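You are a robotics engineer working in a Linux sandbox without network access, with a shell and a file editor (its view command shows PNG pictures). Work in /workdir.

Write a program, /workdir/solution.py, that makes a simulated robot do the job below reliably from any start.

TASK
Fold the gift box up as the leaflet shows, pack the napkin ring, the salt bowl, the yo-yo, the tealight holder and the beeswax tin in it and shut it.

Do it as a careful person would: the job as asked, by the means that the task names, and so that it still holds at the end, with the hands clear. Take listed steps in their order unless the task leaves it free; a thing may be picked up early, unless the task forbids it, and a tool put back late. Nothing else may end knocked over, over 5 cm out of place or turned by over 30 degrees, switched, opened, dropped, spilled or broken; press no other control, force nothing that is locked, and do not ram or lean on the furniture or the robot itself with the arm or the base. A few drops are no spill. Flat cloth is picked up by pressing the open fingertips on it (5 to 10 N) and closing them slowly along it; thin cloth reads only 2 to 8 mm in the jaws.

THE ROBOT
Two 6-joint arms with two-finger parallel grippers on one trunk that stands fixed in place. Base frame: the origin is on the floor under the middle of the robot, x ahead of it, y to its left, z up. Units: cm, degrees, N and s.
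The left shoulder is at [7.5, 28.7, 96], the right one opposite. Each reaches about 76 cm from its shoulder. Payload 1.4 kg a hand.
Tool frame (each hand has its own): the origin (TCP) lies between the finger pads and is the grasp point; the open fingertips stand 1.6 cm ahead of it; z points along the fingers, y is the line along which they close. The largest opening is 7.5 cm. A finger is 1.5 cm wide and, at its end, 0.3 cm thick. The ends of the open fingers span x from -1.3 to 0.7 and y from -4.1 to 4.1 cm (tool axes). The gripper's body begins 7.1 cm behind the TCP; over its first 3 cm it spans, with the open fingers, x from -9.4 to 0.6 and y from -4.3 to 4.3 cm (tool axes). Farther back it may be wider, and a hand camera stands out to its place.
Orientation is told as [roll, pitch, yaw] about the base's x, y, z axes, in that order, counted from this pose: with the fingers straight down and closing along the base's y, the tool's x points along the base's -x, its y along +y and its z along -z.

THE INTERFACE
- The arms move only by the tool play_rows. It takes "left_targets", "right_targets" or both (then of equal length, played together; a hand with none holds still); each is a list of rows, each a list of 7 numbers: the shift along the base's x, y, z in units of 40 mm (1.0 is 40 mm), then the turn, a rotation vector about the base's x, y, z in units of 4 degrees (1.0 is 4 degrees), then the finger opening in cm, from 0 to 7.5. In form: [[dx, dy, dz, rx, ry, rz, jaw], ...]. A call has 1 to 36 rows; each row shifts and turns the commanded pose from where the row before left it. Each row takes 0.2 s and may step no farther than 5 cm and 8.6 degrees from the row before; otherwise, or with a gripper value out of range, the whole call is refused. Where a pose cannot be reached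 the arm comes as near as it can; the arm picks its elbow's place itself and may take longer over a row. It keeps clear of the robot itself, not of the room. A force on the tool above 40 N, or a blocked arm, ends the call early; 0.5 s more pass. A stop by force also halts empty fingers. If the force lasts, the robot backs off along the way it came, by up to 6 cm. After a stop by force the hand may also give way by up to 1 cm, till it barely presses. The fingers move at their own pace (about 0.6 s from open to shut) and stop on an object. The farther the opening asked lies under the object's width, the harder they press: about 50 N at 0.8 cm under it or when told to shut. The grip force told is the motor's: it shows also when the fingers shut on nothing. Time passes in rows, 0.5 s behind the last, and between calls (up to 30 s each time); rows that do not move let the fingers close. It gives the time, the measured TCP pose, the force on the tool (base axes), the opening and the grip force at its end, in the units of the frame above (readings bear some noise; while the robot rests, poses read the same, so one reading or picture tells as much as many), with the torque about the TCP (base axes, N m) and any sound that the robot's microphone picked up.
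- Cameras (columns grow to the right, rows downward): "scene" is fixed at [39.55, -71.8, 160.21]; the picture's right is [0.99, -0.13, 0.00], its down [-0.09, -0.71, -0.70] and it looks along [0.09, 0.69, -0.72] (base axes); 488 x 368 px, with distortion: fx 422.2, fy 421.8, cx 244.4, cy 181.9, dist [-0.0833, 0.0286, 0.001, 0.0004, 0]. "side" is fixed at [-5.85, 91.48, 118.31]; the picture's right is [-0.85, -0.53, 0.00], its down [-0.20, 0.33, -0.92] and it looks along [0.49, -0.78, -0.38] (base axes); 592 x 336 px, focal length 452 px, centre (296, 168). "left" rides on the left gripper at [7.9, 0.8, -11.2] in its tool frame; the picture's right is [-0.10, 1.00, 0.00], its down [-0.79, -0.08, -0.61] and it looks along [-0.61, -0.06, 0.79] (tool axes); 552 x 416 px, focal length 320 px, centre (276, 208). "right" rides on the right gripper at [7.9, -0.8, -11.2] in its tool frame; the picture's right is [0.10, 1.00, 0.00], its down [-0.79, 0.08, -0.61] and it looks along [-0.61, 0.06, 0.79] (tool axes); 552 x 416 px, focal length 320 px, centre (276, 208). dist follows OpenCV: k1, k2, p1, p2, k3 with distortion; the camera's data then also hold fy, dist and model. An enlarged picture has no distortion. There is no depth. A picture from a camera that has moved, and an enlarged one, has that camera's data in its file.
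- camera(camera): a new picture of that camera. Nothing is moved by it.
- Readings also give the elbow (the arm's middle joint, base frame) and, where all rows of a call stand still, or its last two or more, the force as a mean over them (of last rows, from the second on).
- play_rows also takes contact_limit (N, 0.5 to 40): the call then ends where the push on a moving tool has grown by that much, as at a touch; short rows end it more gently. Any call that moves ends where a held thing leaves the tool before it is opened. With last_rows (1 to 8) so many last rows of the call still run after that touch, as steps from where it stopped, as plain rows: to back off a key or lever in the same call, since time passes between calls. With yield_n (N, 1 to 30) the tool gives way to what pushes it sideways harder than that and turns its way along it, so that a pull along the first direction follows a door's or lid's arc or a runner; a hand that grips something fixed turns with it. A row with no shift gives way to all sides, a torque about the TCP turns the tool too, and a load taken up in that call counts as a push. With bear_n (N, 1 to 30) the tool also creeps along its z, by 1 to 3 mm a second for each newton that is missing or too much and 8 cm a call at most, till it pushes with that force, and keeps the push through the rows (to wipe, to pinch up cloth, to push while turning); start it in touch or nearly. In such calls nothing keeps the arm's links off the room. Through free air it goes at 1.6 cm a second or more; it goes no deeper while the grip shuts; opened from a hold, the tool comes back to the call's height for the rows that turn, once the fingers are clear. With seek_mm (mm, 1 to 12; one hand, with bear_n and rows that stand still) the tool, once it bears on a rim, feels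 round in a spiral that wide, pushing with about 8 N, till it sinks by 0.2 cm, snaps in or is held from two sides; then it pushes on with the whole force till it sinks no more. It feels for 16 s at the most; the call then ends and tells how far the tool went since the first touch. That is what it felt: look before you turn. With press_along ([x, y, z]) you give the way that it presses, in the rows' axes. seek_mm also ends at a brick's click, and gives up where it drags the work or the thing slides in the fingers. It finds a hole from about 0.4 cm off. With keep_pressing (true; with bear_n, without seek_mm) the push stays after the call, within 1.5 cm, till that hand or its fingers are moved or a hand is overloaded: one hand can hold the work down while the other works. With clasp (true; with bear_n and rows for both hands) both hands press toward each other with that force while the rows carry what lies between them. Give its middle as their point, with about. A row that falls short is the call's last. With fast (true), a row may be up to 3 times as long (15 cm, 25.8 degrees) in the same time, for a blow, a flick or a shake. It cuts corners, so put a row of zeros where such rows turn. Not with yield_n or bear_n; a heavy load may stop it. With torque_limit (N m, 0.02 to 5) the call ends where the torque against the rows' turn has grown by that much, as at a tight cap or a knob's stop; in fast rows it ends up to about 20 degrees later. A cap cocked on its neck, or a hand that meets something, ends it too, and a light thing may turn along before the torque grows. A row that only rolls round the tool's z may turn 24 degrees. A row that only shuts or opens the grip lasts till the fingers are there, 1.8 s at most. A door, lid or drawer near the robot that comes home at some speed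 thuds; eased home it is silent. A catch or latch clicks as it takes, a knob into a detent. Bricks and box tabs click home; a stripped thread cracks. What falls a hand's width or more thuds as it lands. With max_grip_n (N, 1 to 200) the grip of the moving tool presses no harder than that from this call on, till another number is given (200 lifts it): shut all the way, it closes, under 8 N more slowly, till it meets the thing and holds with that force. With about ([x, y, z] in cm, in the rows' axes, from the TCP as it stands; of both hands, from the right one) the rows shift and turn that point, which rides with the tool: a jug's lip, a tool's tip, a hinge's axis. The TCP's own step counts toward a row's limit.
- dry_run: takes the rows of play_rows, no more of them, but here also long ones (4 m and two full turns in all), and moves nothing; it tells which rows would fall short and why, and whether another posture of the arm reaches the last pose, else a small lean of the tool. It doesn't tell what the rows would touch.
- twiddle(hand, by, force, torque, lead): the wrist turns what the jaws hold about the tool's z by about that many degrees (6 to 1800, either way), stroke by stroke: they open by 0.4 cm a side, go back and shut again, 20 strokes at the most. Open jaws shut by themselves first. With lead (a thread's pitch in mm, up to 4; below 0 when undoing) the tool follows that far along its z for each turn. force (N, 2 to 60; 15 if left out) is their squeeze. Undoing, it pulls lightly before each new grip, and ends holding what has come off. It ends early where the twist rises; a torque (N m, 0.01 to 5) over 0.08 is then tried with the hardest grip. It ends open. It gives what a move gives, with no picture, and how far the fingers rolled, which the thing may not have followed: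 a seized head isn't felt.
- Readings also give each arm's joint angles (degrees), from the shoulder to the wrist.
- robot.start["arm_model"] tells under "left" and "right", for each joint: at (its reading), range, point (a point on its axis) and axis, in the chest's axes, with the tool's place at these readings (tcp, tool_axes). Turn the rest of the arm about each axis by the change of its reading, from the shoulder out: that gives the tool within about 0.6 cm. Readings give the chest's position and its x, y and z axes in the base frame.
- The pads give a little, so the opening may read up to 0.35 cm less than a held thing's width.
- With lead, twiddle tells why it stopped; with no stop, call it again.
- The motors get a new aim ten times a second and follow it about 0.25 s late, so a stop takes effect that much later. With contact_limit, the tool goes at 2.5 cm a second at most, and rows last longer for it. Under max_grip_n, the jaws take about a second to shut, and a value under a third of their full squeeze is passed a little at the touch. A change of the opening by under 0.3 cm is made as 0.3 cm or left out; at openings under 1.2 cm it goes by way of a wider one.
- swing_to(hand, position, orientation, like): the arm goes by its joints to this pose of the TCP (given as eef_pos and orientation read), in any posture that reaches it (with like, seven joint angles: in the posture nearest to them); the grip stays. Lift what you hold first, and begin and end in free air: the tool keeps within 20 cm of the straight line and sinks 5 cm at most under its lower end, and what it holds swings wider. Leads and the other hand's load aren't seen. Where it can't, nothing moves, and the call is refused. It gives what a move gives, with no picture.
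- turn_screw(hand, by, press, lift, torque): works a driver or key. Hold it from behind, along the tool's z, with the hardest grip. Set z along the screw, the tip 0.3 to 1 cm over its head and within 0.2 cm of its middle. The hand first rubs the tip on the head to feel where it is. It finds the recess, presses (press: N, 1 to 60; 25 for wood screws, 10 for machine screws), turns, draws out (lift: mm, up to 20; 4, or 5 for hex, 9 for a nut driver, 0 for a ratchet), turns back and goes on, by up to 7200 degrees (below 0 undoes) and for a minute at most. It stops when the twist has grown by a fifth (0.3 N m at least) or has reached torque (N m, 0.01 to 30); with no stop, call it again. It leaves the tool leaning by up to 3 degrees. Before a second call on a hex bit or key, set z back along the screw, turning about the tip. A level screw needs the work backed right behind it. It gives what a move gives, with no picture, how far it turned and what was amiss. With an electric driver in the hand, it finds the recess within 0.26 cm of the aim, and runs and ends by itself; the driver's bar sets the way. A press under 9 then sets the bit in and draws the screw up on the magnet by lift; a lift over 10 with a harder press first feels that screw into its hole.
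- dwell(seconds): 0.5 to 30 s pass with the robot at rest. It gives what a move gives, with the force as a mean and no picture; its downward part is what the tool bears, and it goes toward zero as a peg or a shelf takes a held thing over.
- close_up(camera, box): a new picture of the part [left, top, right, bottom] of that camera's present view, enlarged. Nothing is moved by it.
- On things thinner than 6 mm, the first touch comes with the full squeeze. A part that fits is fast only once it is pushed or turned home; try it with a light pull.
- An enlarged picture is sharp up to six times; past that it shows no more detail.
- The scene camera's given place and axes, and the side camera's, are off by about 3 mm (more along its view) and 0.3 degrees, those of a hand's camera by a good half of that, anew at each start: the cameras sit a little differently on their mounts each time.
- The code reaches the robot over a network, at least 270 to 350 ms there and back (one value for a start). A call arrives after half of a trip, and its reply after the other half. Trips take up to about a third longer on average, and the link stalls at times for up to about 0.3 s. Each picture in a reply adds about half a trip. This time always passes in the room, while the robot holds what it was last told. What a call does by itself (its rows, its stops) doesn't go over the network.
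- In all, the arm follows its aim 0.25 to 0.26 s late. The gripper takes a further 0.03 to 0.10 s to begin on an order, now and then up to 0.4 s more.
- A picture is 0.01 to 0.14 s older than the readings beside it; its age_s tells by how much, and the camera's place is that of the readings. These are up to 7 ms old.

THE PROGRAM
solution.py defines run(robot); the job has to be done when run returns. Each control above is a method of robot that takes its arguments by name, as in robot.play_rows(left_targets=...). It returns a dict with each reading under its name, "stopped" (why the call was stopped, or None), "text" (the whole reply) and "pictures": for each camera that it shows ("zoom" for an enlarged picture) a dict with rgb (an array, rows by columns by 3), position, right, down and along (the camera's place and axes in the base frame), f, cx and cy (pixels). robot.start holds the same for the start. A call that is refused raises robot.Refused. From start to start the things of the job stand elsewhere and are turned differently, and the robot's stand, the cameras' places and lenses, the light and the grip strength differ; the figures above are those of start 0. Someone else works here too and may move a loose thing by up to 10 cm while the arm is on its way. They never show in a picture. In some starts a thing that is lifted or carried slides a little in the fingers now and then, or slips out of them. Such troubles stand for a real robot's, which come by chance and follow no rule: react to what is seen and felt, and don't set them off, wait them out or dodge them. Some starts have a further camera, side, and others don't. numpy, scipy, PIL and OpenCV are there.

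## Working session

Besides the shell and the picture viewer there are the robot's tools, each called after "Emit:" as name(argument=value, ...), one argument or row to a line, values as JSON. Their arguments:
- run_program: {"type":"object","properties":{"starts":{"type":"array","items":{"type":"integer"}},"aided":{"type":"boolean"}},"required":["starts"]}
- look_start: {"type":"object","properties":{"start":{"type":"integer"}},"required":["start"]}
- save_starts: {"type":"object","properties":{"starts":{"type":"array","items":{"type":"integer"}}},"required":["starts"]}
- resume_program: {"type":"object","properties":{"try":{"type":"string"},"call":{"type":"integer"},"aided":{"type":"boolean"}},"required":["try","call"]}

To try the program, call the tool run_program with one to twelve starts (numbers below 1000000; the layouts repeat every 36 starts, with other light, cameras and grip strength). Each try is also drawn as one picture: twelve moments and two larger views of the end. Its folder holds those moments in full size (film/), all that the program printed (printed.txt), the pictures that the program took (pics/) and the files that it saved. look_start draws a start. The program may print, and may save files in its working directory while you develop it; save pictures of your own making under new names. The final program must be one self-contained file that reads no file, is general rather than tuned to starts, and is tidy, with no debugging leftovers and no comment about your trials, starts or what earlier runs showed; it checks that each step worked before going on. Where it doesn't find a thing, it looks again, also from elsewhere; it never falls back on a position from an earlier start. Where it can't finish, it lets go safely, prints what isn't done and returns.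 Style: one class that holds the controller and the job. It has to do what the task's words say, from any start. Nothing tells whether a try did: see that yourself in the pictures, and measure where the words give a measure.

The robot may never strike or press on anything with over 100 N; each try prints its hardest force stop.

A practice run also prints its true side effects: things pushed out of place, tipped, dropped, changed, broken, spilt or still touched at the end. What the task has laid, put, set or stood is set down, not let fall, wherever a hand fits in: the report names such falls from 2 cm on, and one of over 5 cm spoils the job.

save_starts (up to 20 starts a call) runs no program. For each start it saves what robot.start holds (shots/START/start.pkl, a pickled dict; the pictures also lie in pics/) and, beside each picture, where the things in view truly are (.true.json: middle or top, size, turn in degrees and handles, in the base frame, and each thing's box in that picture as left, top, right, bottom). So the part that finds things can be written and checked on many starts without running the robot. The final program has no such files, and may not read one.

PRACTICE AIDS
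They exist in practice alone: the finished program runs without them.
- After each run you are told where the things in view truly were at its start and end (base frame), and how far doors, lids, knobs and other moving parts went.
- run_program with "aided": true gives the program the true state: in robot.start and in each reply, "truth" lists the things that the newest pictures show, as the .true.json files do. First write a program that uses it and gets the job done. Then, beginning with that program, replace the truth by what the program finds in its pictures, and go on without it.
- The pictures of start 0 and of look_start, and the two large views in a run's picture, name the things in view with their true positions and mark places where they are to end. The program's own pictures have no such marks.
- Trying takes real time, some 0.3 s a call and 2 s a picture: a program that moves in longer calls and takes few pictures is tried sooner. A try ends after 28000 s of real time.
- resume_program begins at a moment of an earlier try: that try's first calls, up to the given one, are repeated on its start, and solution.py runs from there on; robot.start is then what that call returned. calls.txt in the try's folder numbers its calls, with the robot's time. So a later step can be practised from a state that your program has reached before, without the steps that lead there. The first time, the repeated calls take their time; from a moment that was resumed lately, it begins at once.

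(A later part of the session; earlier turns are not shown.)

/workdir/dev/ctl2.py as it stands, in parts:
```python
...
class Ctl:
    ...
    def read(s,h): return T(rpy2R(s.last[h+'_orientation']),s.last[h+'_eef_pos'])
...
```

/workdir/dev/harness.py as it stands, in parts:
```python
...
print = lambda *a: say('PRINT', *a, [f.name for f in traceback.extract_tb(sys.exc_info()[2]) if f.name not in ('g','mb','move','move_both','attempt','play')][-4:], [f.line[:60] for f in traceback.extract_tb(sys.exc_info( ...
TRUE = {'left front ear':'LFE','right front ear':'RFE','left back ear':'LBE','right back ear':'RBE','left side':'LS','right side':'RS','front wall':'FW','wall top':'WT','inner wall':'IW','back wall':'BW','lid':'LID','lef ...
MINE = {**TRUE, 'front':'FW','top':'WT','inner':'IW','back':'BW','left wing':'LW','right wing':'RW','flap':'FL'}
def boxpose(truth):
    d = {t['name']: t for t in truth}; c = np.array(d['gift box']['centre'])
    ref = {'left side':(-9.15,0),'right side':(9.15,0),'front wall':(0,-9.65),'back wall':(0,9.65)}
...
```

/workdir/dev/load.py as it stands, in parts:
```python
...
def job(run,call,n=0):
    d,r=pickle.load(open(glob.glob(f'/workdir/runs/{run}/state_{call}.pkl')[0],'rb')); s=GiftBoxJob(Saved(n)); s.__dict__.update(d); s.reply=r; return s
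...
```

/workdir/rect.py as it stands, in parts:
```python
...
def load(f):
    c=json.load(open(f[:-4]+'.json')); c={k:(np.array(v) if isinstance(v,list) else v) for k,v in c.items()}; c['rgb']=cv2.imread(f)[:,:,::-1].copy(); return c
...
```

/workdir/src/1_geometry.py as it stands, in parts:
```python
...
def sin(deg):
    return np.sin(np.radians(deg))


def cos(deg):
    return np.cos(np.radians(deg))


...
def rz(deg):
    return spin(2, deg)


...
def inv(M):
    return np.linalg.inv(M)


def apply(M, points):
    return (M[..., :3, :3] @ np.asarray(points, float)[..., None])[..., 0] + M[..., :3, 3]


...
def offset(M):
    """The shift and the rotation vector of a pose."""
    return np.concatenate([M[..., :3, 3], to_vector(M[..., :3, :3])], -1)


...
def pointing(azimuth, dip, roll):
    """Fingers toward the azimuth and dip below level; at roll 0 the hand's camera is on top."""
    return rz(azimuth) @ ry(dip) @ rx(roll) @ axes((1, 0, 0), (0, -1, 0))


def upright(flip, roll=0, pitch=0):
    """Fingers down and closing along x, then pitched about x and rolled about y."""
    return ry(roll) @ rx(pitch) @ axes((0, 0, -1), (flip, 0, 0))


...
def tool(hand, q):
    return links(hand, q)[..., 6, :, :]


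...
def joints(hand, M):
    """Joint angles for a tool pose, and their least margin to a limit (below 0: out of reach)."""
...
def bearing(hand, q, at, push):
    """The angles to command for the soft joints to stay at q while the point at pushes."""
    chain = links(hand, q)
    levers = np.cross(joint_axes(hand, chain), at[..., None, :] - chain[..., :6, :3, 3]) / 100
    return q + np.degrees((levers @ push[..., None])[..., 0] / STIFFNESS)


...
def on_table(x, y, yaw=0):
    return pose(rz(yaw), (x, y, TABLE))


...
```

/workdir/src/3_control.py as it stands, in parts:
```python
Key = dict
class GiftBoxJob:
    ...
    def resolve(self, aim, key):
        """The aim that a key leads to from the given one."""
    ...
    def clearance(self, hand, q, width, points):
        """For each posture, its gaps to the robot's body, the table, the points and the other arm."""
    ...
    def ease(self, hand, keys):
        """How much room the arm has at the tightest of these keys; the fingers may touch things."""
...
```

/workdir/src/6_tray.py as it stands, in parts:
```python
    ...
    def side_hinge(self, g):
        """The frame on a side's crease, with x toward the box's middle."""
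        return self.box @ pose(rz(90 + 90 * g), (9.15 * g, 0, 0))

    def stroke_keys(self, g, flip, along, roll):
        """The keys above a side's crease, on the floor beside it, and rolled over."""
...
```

```bash
cd /workdir; for n in 6 8; do echo "## $n"; sed -n '/== folding the left back ear/,$p' runs/104_start$n/log.txt | grep -v "^ look" | cut -c1-130 | head -16; done; for n in 1 2 3 4 11 12 13 34; do echo "## $n"; grep "^sink\|click" runs/104_start$n/log.txt; done
```

```text
## 6
== folding the left back ear call 389 t 1221 cpu 34
raise_front 2/1/0w0.0F2 28/8/7w0.2F17 91/41/14w6.0F5
   > 408 stopped in row 6 (right hand): the held thing left the tool; the commanded pose is now the measured one
roll_front 69/46/11w5.6F2 76/53/15w3.5F4 75/48/14w3.0F3 91/7/2w0.3F9
PRINT Trouble in folding the front wall: the front wall doesn't roll over ['fold_front', 'roll_front'] []
raise_front 50/26/9w0.0F1 50/26/9w0.2F20 82/58/16w6.0F3
roll_front 89/89/36w5.6F2 89/96/41w4.1F8 89/96/41w4.1F1 90/70/110w0.9F6
sink_tabs 14 89/71/103w1.5F3 90/70/110w0.8F5 90/70/110w0.9F3 90/71/109w0.9F3
sink_tabs 17 90/70/106w1.3F3 90/70/110w0.8F1 90/70/110w0.9F3 90/71/109w0.9F4
sink_tabs 19 89/71/102w1.4F2 90/70/110w0.8F5 90/70/110w0.9F1 90/71/109w0.9F6
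sink_tabs 17 89/71/103w1.4F0 90/70/110w0.8F6 90/70/110w0.9F4 90/71/109w0.9F4
PRINT Trouble in folding the front wall: the front wall's tabs have not clicked home ['fold_front'] []
raise_front 52/52/62w0.0F1 52/52/62w0.2F19 80/54/68w4.4F5
roll_front 68/35/75w4.7F2 66/26/84w4.6F2 62/25/86w4.6F2 55/27/86w4.6F2
PRINT Trouble in folding the front wall: the front wall doesn't roll over ['fold_front', 'roll_front'] []
   > resync left
## 8
== folding the left back ear call 602 t 1648 cpu 63
raise_front 1/-0/-0w0.0F2 25/8/7w0.2F18 91/41/13w6.0F5
roll_front 91/98/20w5.6F4 91/98/51w3.3F7 90/96/60w2.9F4 90/72/109w0.9F2
sink_tabs 14 90/70/108w1.3F1 90/69/111w0.8F2 90/69/111w0.8F1 90/69/111w0.8F4
sink_tabs 17 90/70/107w1.4F1 90/70/110w0.8F1 90/70/110w0.8F2 90/70/110w0.9F7
sink_tabs 19 90/70/107w1.3F3 90/70/110w0.9F1 90/70/110w0.9F3 90/70/110w0.9F5
sink_tabs 17 90/70/107w1.3F1 90/70/110w0.9F1 90/70/110w0.9F4 90/70/110w0.9F6
PRINT Trouble in folding the front wall: the front wall's tabs have not clicked home ['fold_front'] []
sink_tabs 14 90/70/105w1.3F3 90/66/107w0.7F12 90/65/109w0.7F17 90/64/112w0.7F17
   > 664 stopped in row 25 (right hand): the force on the tool passed its limit at 40 N (the readings are from after the stop); th
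sink_tabs 17 90/64/66w1.3F16 90/71/97w0.7F11 90/71/99w0.7F17
PRINT Trouble in folding the front wall: stopped in row 25 (right hand): the force on the tool passed its limit at 40 N (the readi
   > resync right
raise_front 52/52/61w0.0F2 52/52/61w0.2F18 85/50/66w4.4F5
roll_front 64/38/83w4.8F3 61/32/89w4.7F3 58/30/91w4.7F2 54/30/91w4.7F2
PRINT Trouble in folding the front wall: the front wall doesn't roll over ['fold_front', 'roll_front'] []
## 1
sink_tabs 14 90/70/109w1.3F1 90/70/110w0.9F1 90/70/110w0.9F3 90/70/110w0.9F5
sink_tabs 17 90/70/109w1.3F0 90/71/109w0.9F1 90/71/109w0.9F7 90/72/108w0.9F2
sink_tabs 19 90/76/103w1.3F4 90/76/104w0.9F3 90/76/104w0.9F4 90/78/103w0.9F8
sink_tabs 17 90/78/101w1.3F1 90/79/102w0.9F2 90/79/102w0.9F4 90/79/101w0.9F6
   > 503 heard: click, click
## 2
sink_tabs 14 90/70/108w1.3F1 90/70/110w0.8F2 90/70/110w0.8F2 90/70/110w0.8F5
sink_tabs 17 90/70/108w1.3F1 90/71/109w0.8F1 90/71/109w0.8F3 90/72/108w0.8F5
   > 484 heard: click, click
sink_tabs 19 90/76/103w1.3F0 90/76/104w0.9F1 90/76/104w0.9F4 90/80/100w0.9F5
## 3
sink_tabs 14 88/76/88w1.3F6 89/74/98w1.1F5 89/73/98w1.1F10 89/73/99w1.1F11
sink_tabs 17 89/76/93w1.4F6 89/73/100w1.2F4 89/72/100w1.2F10 89/72/101w1.2F8
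sink_tabs 19 89/73/100w1.4F7 90/70/108w1.0F5 90/70/108w1.0F5 90/70/108w1.0F7
   > 443 heard: click, click
sink_tabs 17 90/70/109w1.3F4 90/70/109w1.0F5 90/70/109w1.0F7 90/80/100w1.0F5
## 4
sink_tabs 14 90/70/109w1.3F3 90/69/111w0.8F3 90/69/111w0.8F5 90/69/111w0.8F5
sink_tabs 17 90/70/107w1.4F3 90/71/109w0.8F0 90/71/109w0.8F3 90/72/108w0.8F6
sink_tabs 19 90/70/109w1.3F1 90/71/109w0.8F1 90/71/109w0.8F4 90/73/107w0.9F7
sink_tabs 17 90/76/103w1.3F1 90/76/104w0.9F1 90/76/104w0.9F3 90/77/103w0.9F5
   > 412 heard: click, click
## 11
   > 483 heard: click, click
sink_tabs 14 90/70/109w1.3F2 90/69/111w0.8F2 90/69/111w0.9F5 90/80/100w0.9F4
## 12
   > 412 heard: click, click
sink_tabs 14 90/70/109w1.3F3 90/71/109w0.8F3 90/71/109w0.9F6 90/81/100w0.9F7
## 13
   > 368 heard: click, click
sink_tabs 14 90/70/108w1.3F4 90/70/110w0.9F1 90/70/110w0.9F5 90/80/101w0.9F6
## 34
sink_tabs 14 90/70/108w1.3F1 90/70/111w0.9F2 90/69/111w0.9F3 90/70/111w0.9F6
sink_tabs 17 90/70/106w1.4F2 90/70/110w0.9F1 90/70/110w0.9F6 90/71/109w0.9F6
sink_tabs 19 90/70/109w1.3F1 90/71/109w0.9F1 90/71/109w0.9F3 90/74/106w0.9F8
sink_tabs 17 90/77/102w1.3F1 90/78/103w0.9F1 90/78/103w0.9F2 90/78/103w0.9F7
   > 381 heard: click, click
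```

```bash
cd /workdir
cat > /tmp/t1.py <<'EOF'
exec(open('/workdir/dev/load.py').read())
s=job('104_start0',421,0); s.backdrop[:,0]+=30; s.reply['right_gripper_width']=1.3
for b in ((35,7.6,0),(39.5,7.6,0),(42,7.5,0),(47.5,-0.3,0)):
  s.frame=s.box=on_table(*b)
  for xr in (0,3):
    kr=Key(R=rz(90)@upright(1),at=(xr,-9.3,1.2),tip=(0,0),width=1.3,push=(0,0,0)); s.aim['right']=s.resolve(s.aim['right'],kr); out=[]
    for az,dip,xl in ((-90,50,-6),(-75,50,-6),(-60,50,-6),(-75,50,-7.5),(-75,55,-6)):
        R=pointing(az,dip,0); k=Key(R=R,at=np.array((xl,-9.3,5.3))+1.5*np.array((cos(az),sin(az),0)),tip=(-0.6,0),width=0,push=(0,0,-14))
        a=s.resolve(s.aim['left'],k); q=joints('left',a['pose'])[0]; qb=bearing('left',q,a['pose'][:3,3],a['push'])
        out.append('%.1f/%.1f/%.0f'%(s.ease('left',[k]),s.clearance('left',np.array([q,qb]),0,s.backdrop)[:,3].min(),abs(qb-q).max()))
    print(b,xr,round(s.ease('right',[kr]),1),*out)
s.frame=s.box=on_table(40.7,20.8,3); s.folds['left side']=34
for g,flip in ((-1,-1),(-1,1),(1,1)):
    s.frame=s.side_hinge(g); k=s.stroke_keys(g,flip,0,30); a=s.resolve(s.resolve(s.aim['left'],k[0]),k[1]); q=joints('left',a['pose'])[0]; qb=bearing('left',q,apply(s.frame,k[1]['at']),a['push']); print(g,flip,qb-q,offset(inv(a['pose'])@tool('left',qb)))
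EOF
python3 /tmp/t1.py
```

```text
(35, 7.6, 0) 0 7.9 -4.7/-0.9/10 -9.4/-0.3/13 -13.8/0.6/15 -9.9/-0.4/13 -9.3/-0.6/12
(35, 7.6, 0) 3 7.9 -4.7/-0.1/10 -9.4/-0.3/13 -13.8/0.4/15 -9.9/1.0/13 -9.3/-0.6/12
(39.5, 7.6, 0) 0 7.9 -3.4/-1.2/9 -8.1/-0.2/12 -12.4/0.8/15 -8.5/-0.5/13 -7.9/-0.4/12
(39.5, 7.6, 0) 3 6.4 -3.4/-0.2/9 -8.1/-0.3/12 -12.4/0.6/15 -8.5/1.1/13 -7.9/-0.4/12
(42, 7.5, 0) 0 6.7 -2.8/-1.0/9 -7.5/-0.1/12 -11.8/0.9/14 -7.9/-0.5/12 -7.3/-0.2/11
(42, 7.5, 0) 3 4.6 -2.8/-0.3/9 -7.5/-0.2/12 -11.8/0.7/14 -7.9/1.2/12 -7.3/-0.2/11
(47.5, -0.3, 0) 0 5.9 -4.1/1.0/9 -8.5/2.0/13 -12.5/1.6/15 -8.8/1.6/13 -8.2/1.5/12
(47.5, -0.3, 0) 3 1.2 -4.1/0.9/9 -8.5/1.8/13 -12.5/2.7/15 -8.8/2.5/13 -8.2/1.6/12
-1 -1 [ 0.    3.56  2.49  6.73  2.91 -0.32] [ -2.56   5.88   1.59 -11.47  -6.32   0.89]
-1 1 [ 0.    3.49  2.11  2.15 -6.64  0.32] [ 0.59 -4.46  1.7  10.13 -1.11 -0.46]
1 1 [ 0.    5.14  2.3  -4.98  5.22  0.32] [-1.72  0.87  5.22 -1.68 -5.52 -0.23]
```

```bash
cd /workdir; ls; ls src dev; wc -l src/*; cat mk2.py; cat mockall.sh; cat lg.sh
```

```text
dev
lg.sh
mk.sh
mk2.py
mock.py
mock2.py
mockall.sh
mont.py
pics
rect.py
runs
shots
showtruth.py
solution.py
src
start0
dev:
a1.py
a10.py
a2.py
a3.py
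a4.py
a5.py
a6.py
a7.py
a8.py
a9.py
a9b.py
b1.py
b10.py
b11.py
b2.py
b3.py
b4.py
b5.py
b6.py
b7.py
b8.py
b9.py
base.py
box0.py
cal0.py
cal1.pkl
cal2.pkl
calvals.py
col0.py
col1.py
ctl0.py
ctl1.py
ctl2.py
dry1.pkl
dry2.pkl
dry3.pkl
e1.py
e10.py
e11.py
e12.py
e13.py
e14.py
e15.py
e16.py
e17.py
e2.py
e3.py
e4.py
e5.py
e6.py
e7.py
e8.py
e9.py
edges.json
f1.py
f10.py
f11.py
f12.py
f13.py
f14.py
f15.py
f16.py
f17.py
f2.py
f3.py
f4.py
f5.py
f6.py
f7.py
f8.py
f9.py
feat.py
g1.py
g2.py
g3.py
harness.py
lay.py
lib2.py
lib3.py
load.py
srch.py
sub.py
t_blank.py
vis0.py

src:
1_geometry.py
2_pictures.py
3_control.py
4_seeing.py
5_gifts.py
6_tray.py
7_lid.py
8_job.py
9_run.py
  368 src/1_geometry.py
  258 src/2_pictures.py
  302 src/3_control.py
  278 src/4_seeing.py
  139 src/5_gifts.py
  323 src/6_tray.py
  235 src/7_lid.py
   43 src/8_job.py
    4 src/9_run.py
 1950 total
"""mk2.py EXPERIMENT [RUN CALL]: builds solution.py from src/, the harness and an experiment; 'final' builds the real one."""
import sys,glob,pickle,zlib,base64
src=''.join(open(f).read() for f in sorted(glob.glob('/workdir/src/[1-9]*.py')))
if sys.argv[1]!='final':
    st=''
    if len(sys.argv)>2:
        f=glob.glob('/workdir/runs/%s/state_%s.pkl'%(sys.argv[2],sys.argv[3]))[0]; st=base64.b64encode(zlib.compress(pickle.dumps(pickle.load(open(f,'rb'))[0]))).decode(); src+='\nSTATE_FILE=%r\n'%f
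    src+='\nSTATE=%r\n'%st+open('/workdir/dev/harness.py').read()+open('/workdir/dev/%s.py'%sys.argv[1]).read()
open('/workdir/solution.py','w').write(src); compile(src,'solution.py','exec')
#!/bin/bash
# mockall.sh starts...: runs the mock on a snapshot of solution.py; output in /tmp/mock/out_N.txt
cp /workdir/solution.py /tmp/mock/snap.py; export SRC=/tmp/mock/snap.py G='TIGHT|rror|mock|PRINT|GAVE' OMP_NUM_THREADS=1 OPENBLAS_NUM_THREADS=1
echo "$@" | tr ' ' '\n' | xargs -P 2 -I{} sh -c 'python3 /workdir/mock2.py {} > /tmp/mock/out_{}.txt 2>&1; rm -f /tmp/mock/{}/view*'
for n in "$@"; do uniq /tmp/mock/out_$n.txt | cut -c1-${W:-170} | tail -${T:-6}; done
#!/bin/bash
# lg.sh [regex] [lines]: logs of all starts of the last run
cd /workdir; n=$(ls runs | tail -1 | cut -c1-3); for d in runs/${R:-$n}_*${S}; do echo "## $d $(tail -1 $d/calls.txt | cut -c1-30)"; grep -E "${1:-.}" $d/log.txt | cut -c1-${W:-200} | tail -${2:-60}; done; date +%H:%M
```

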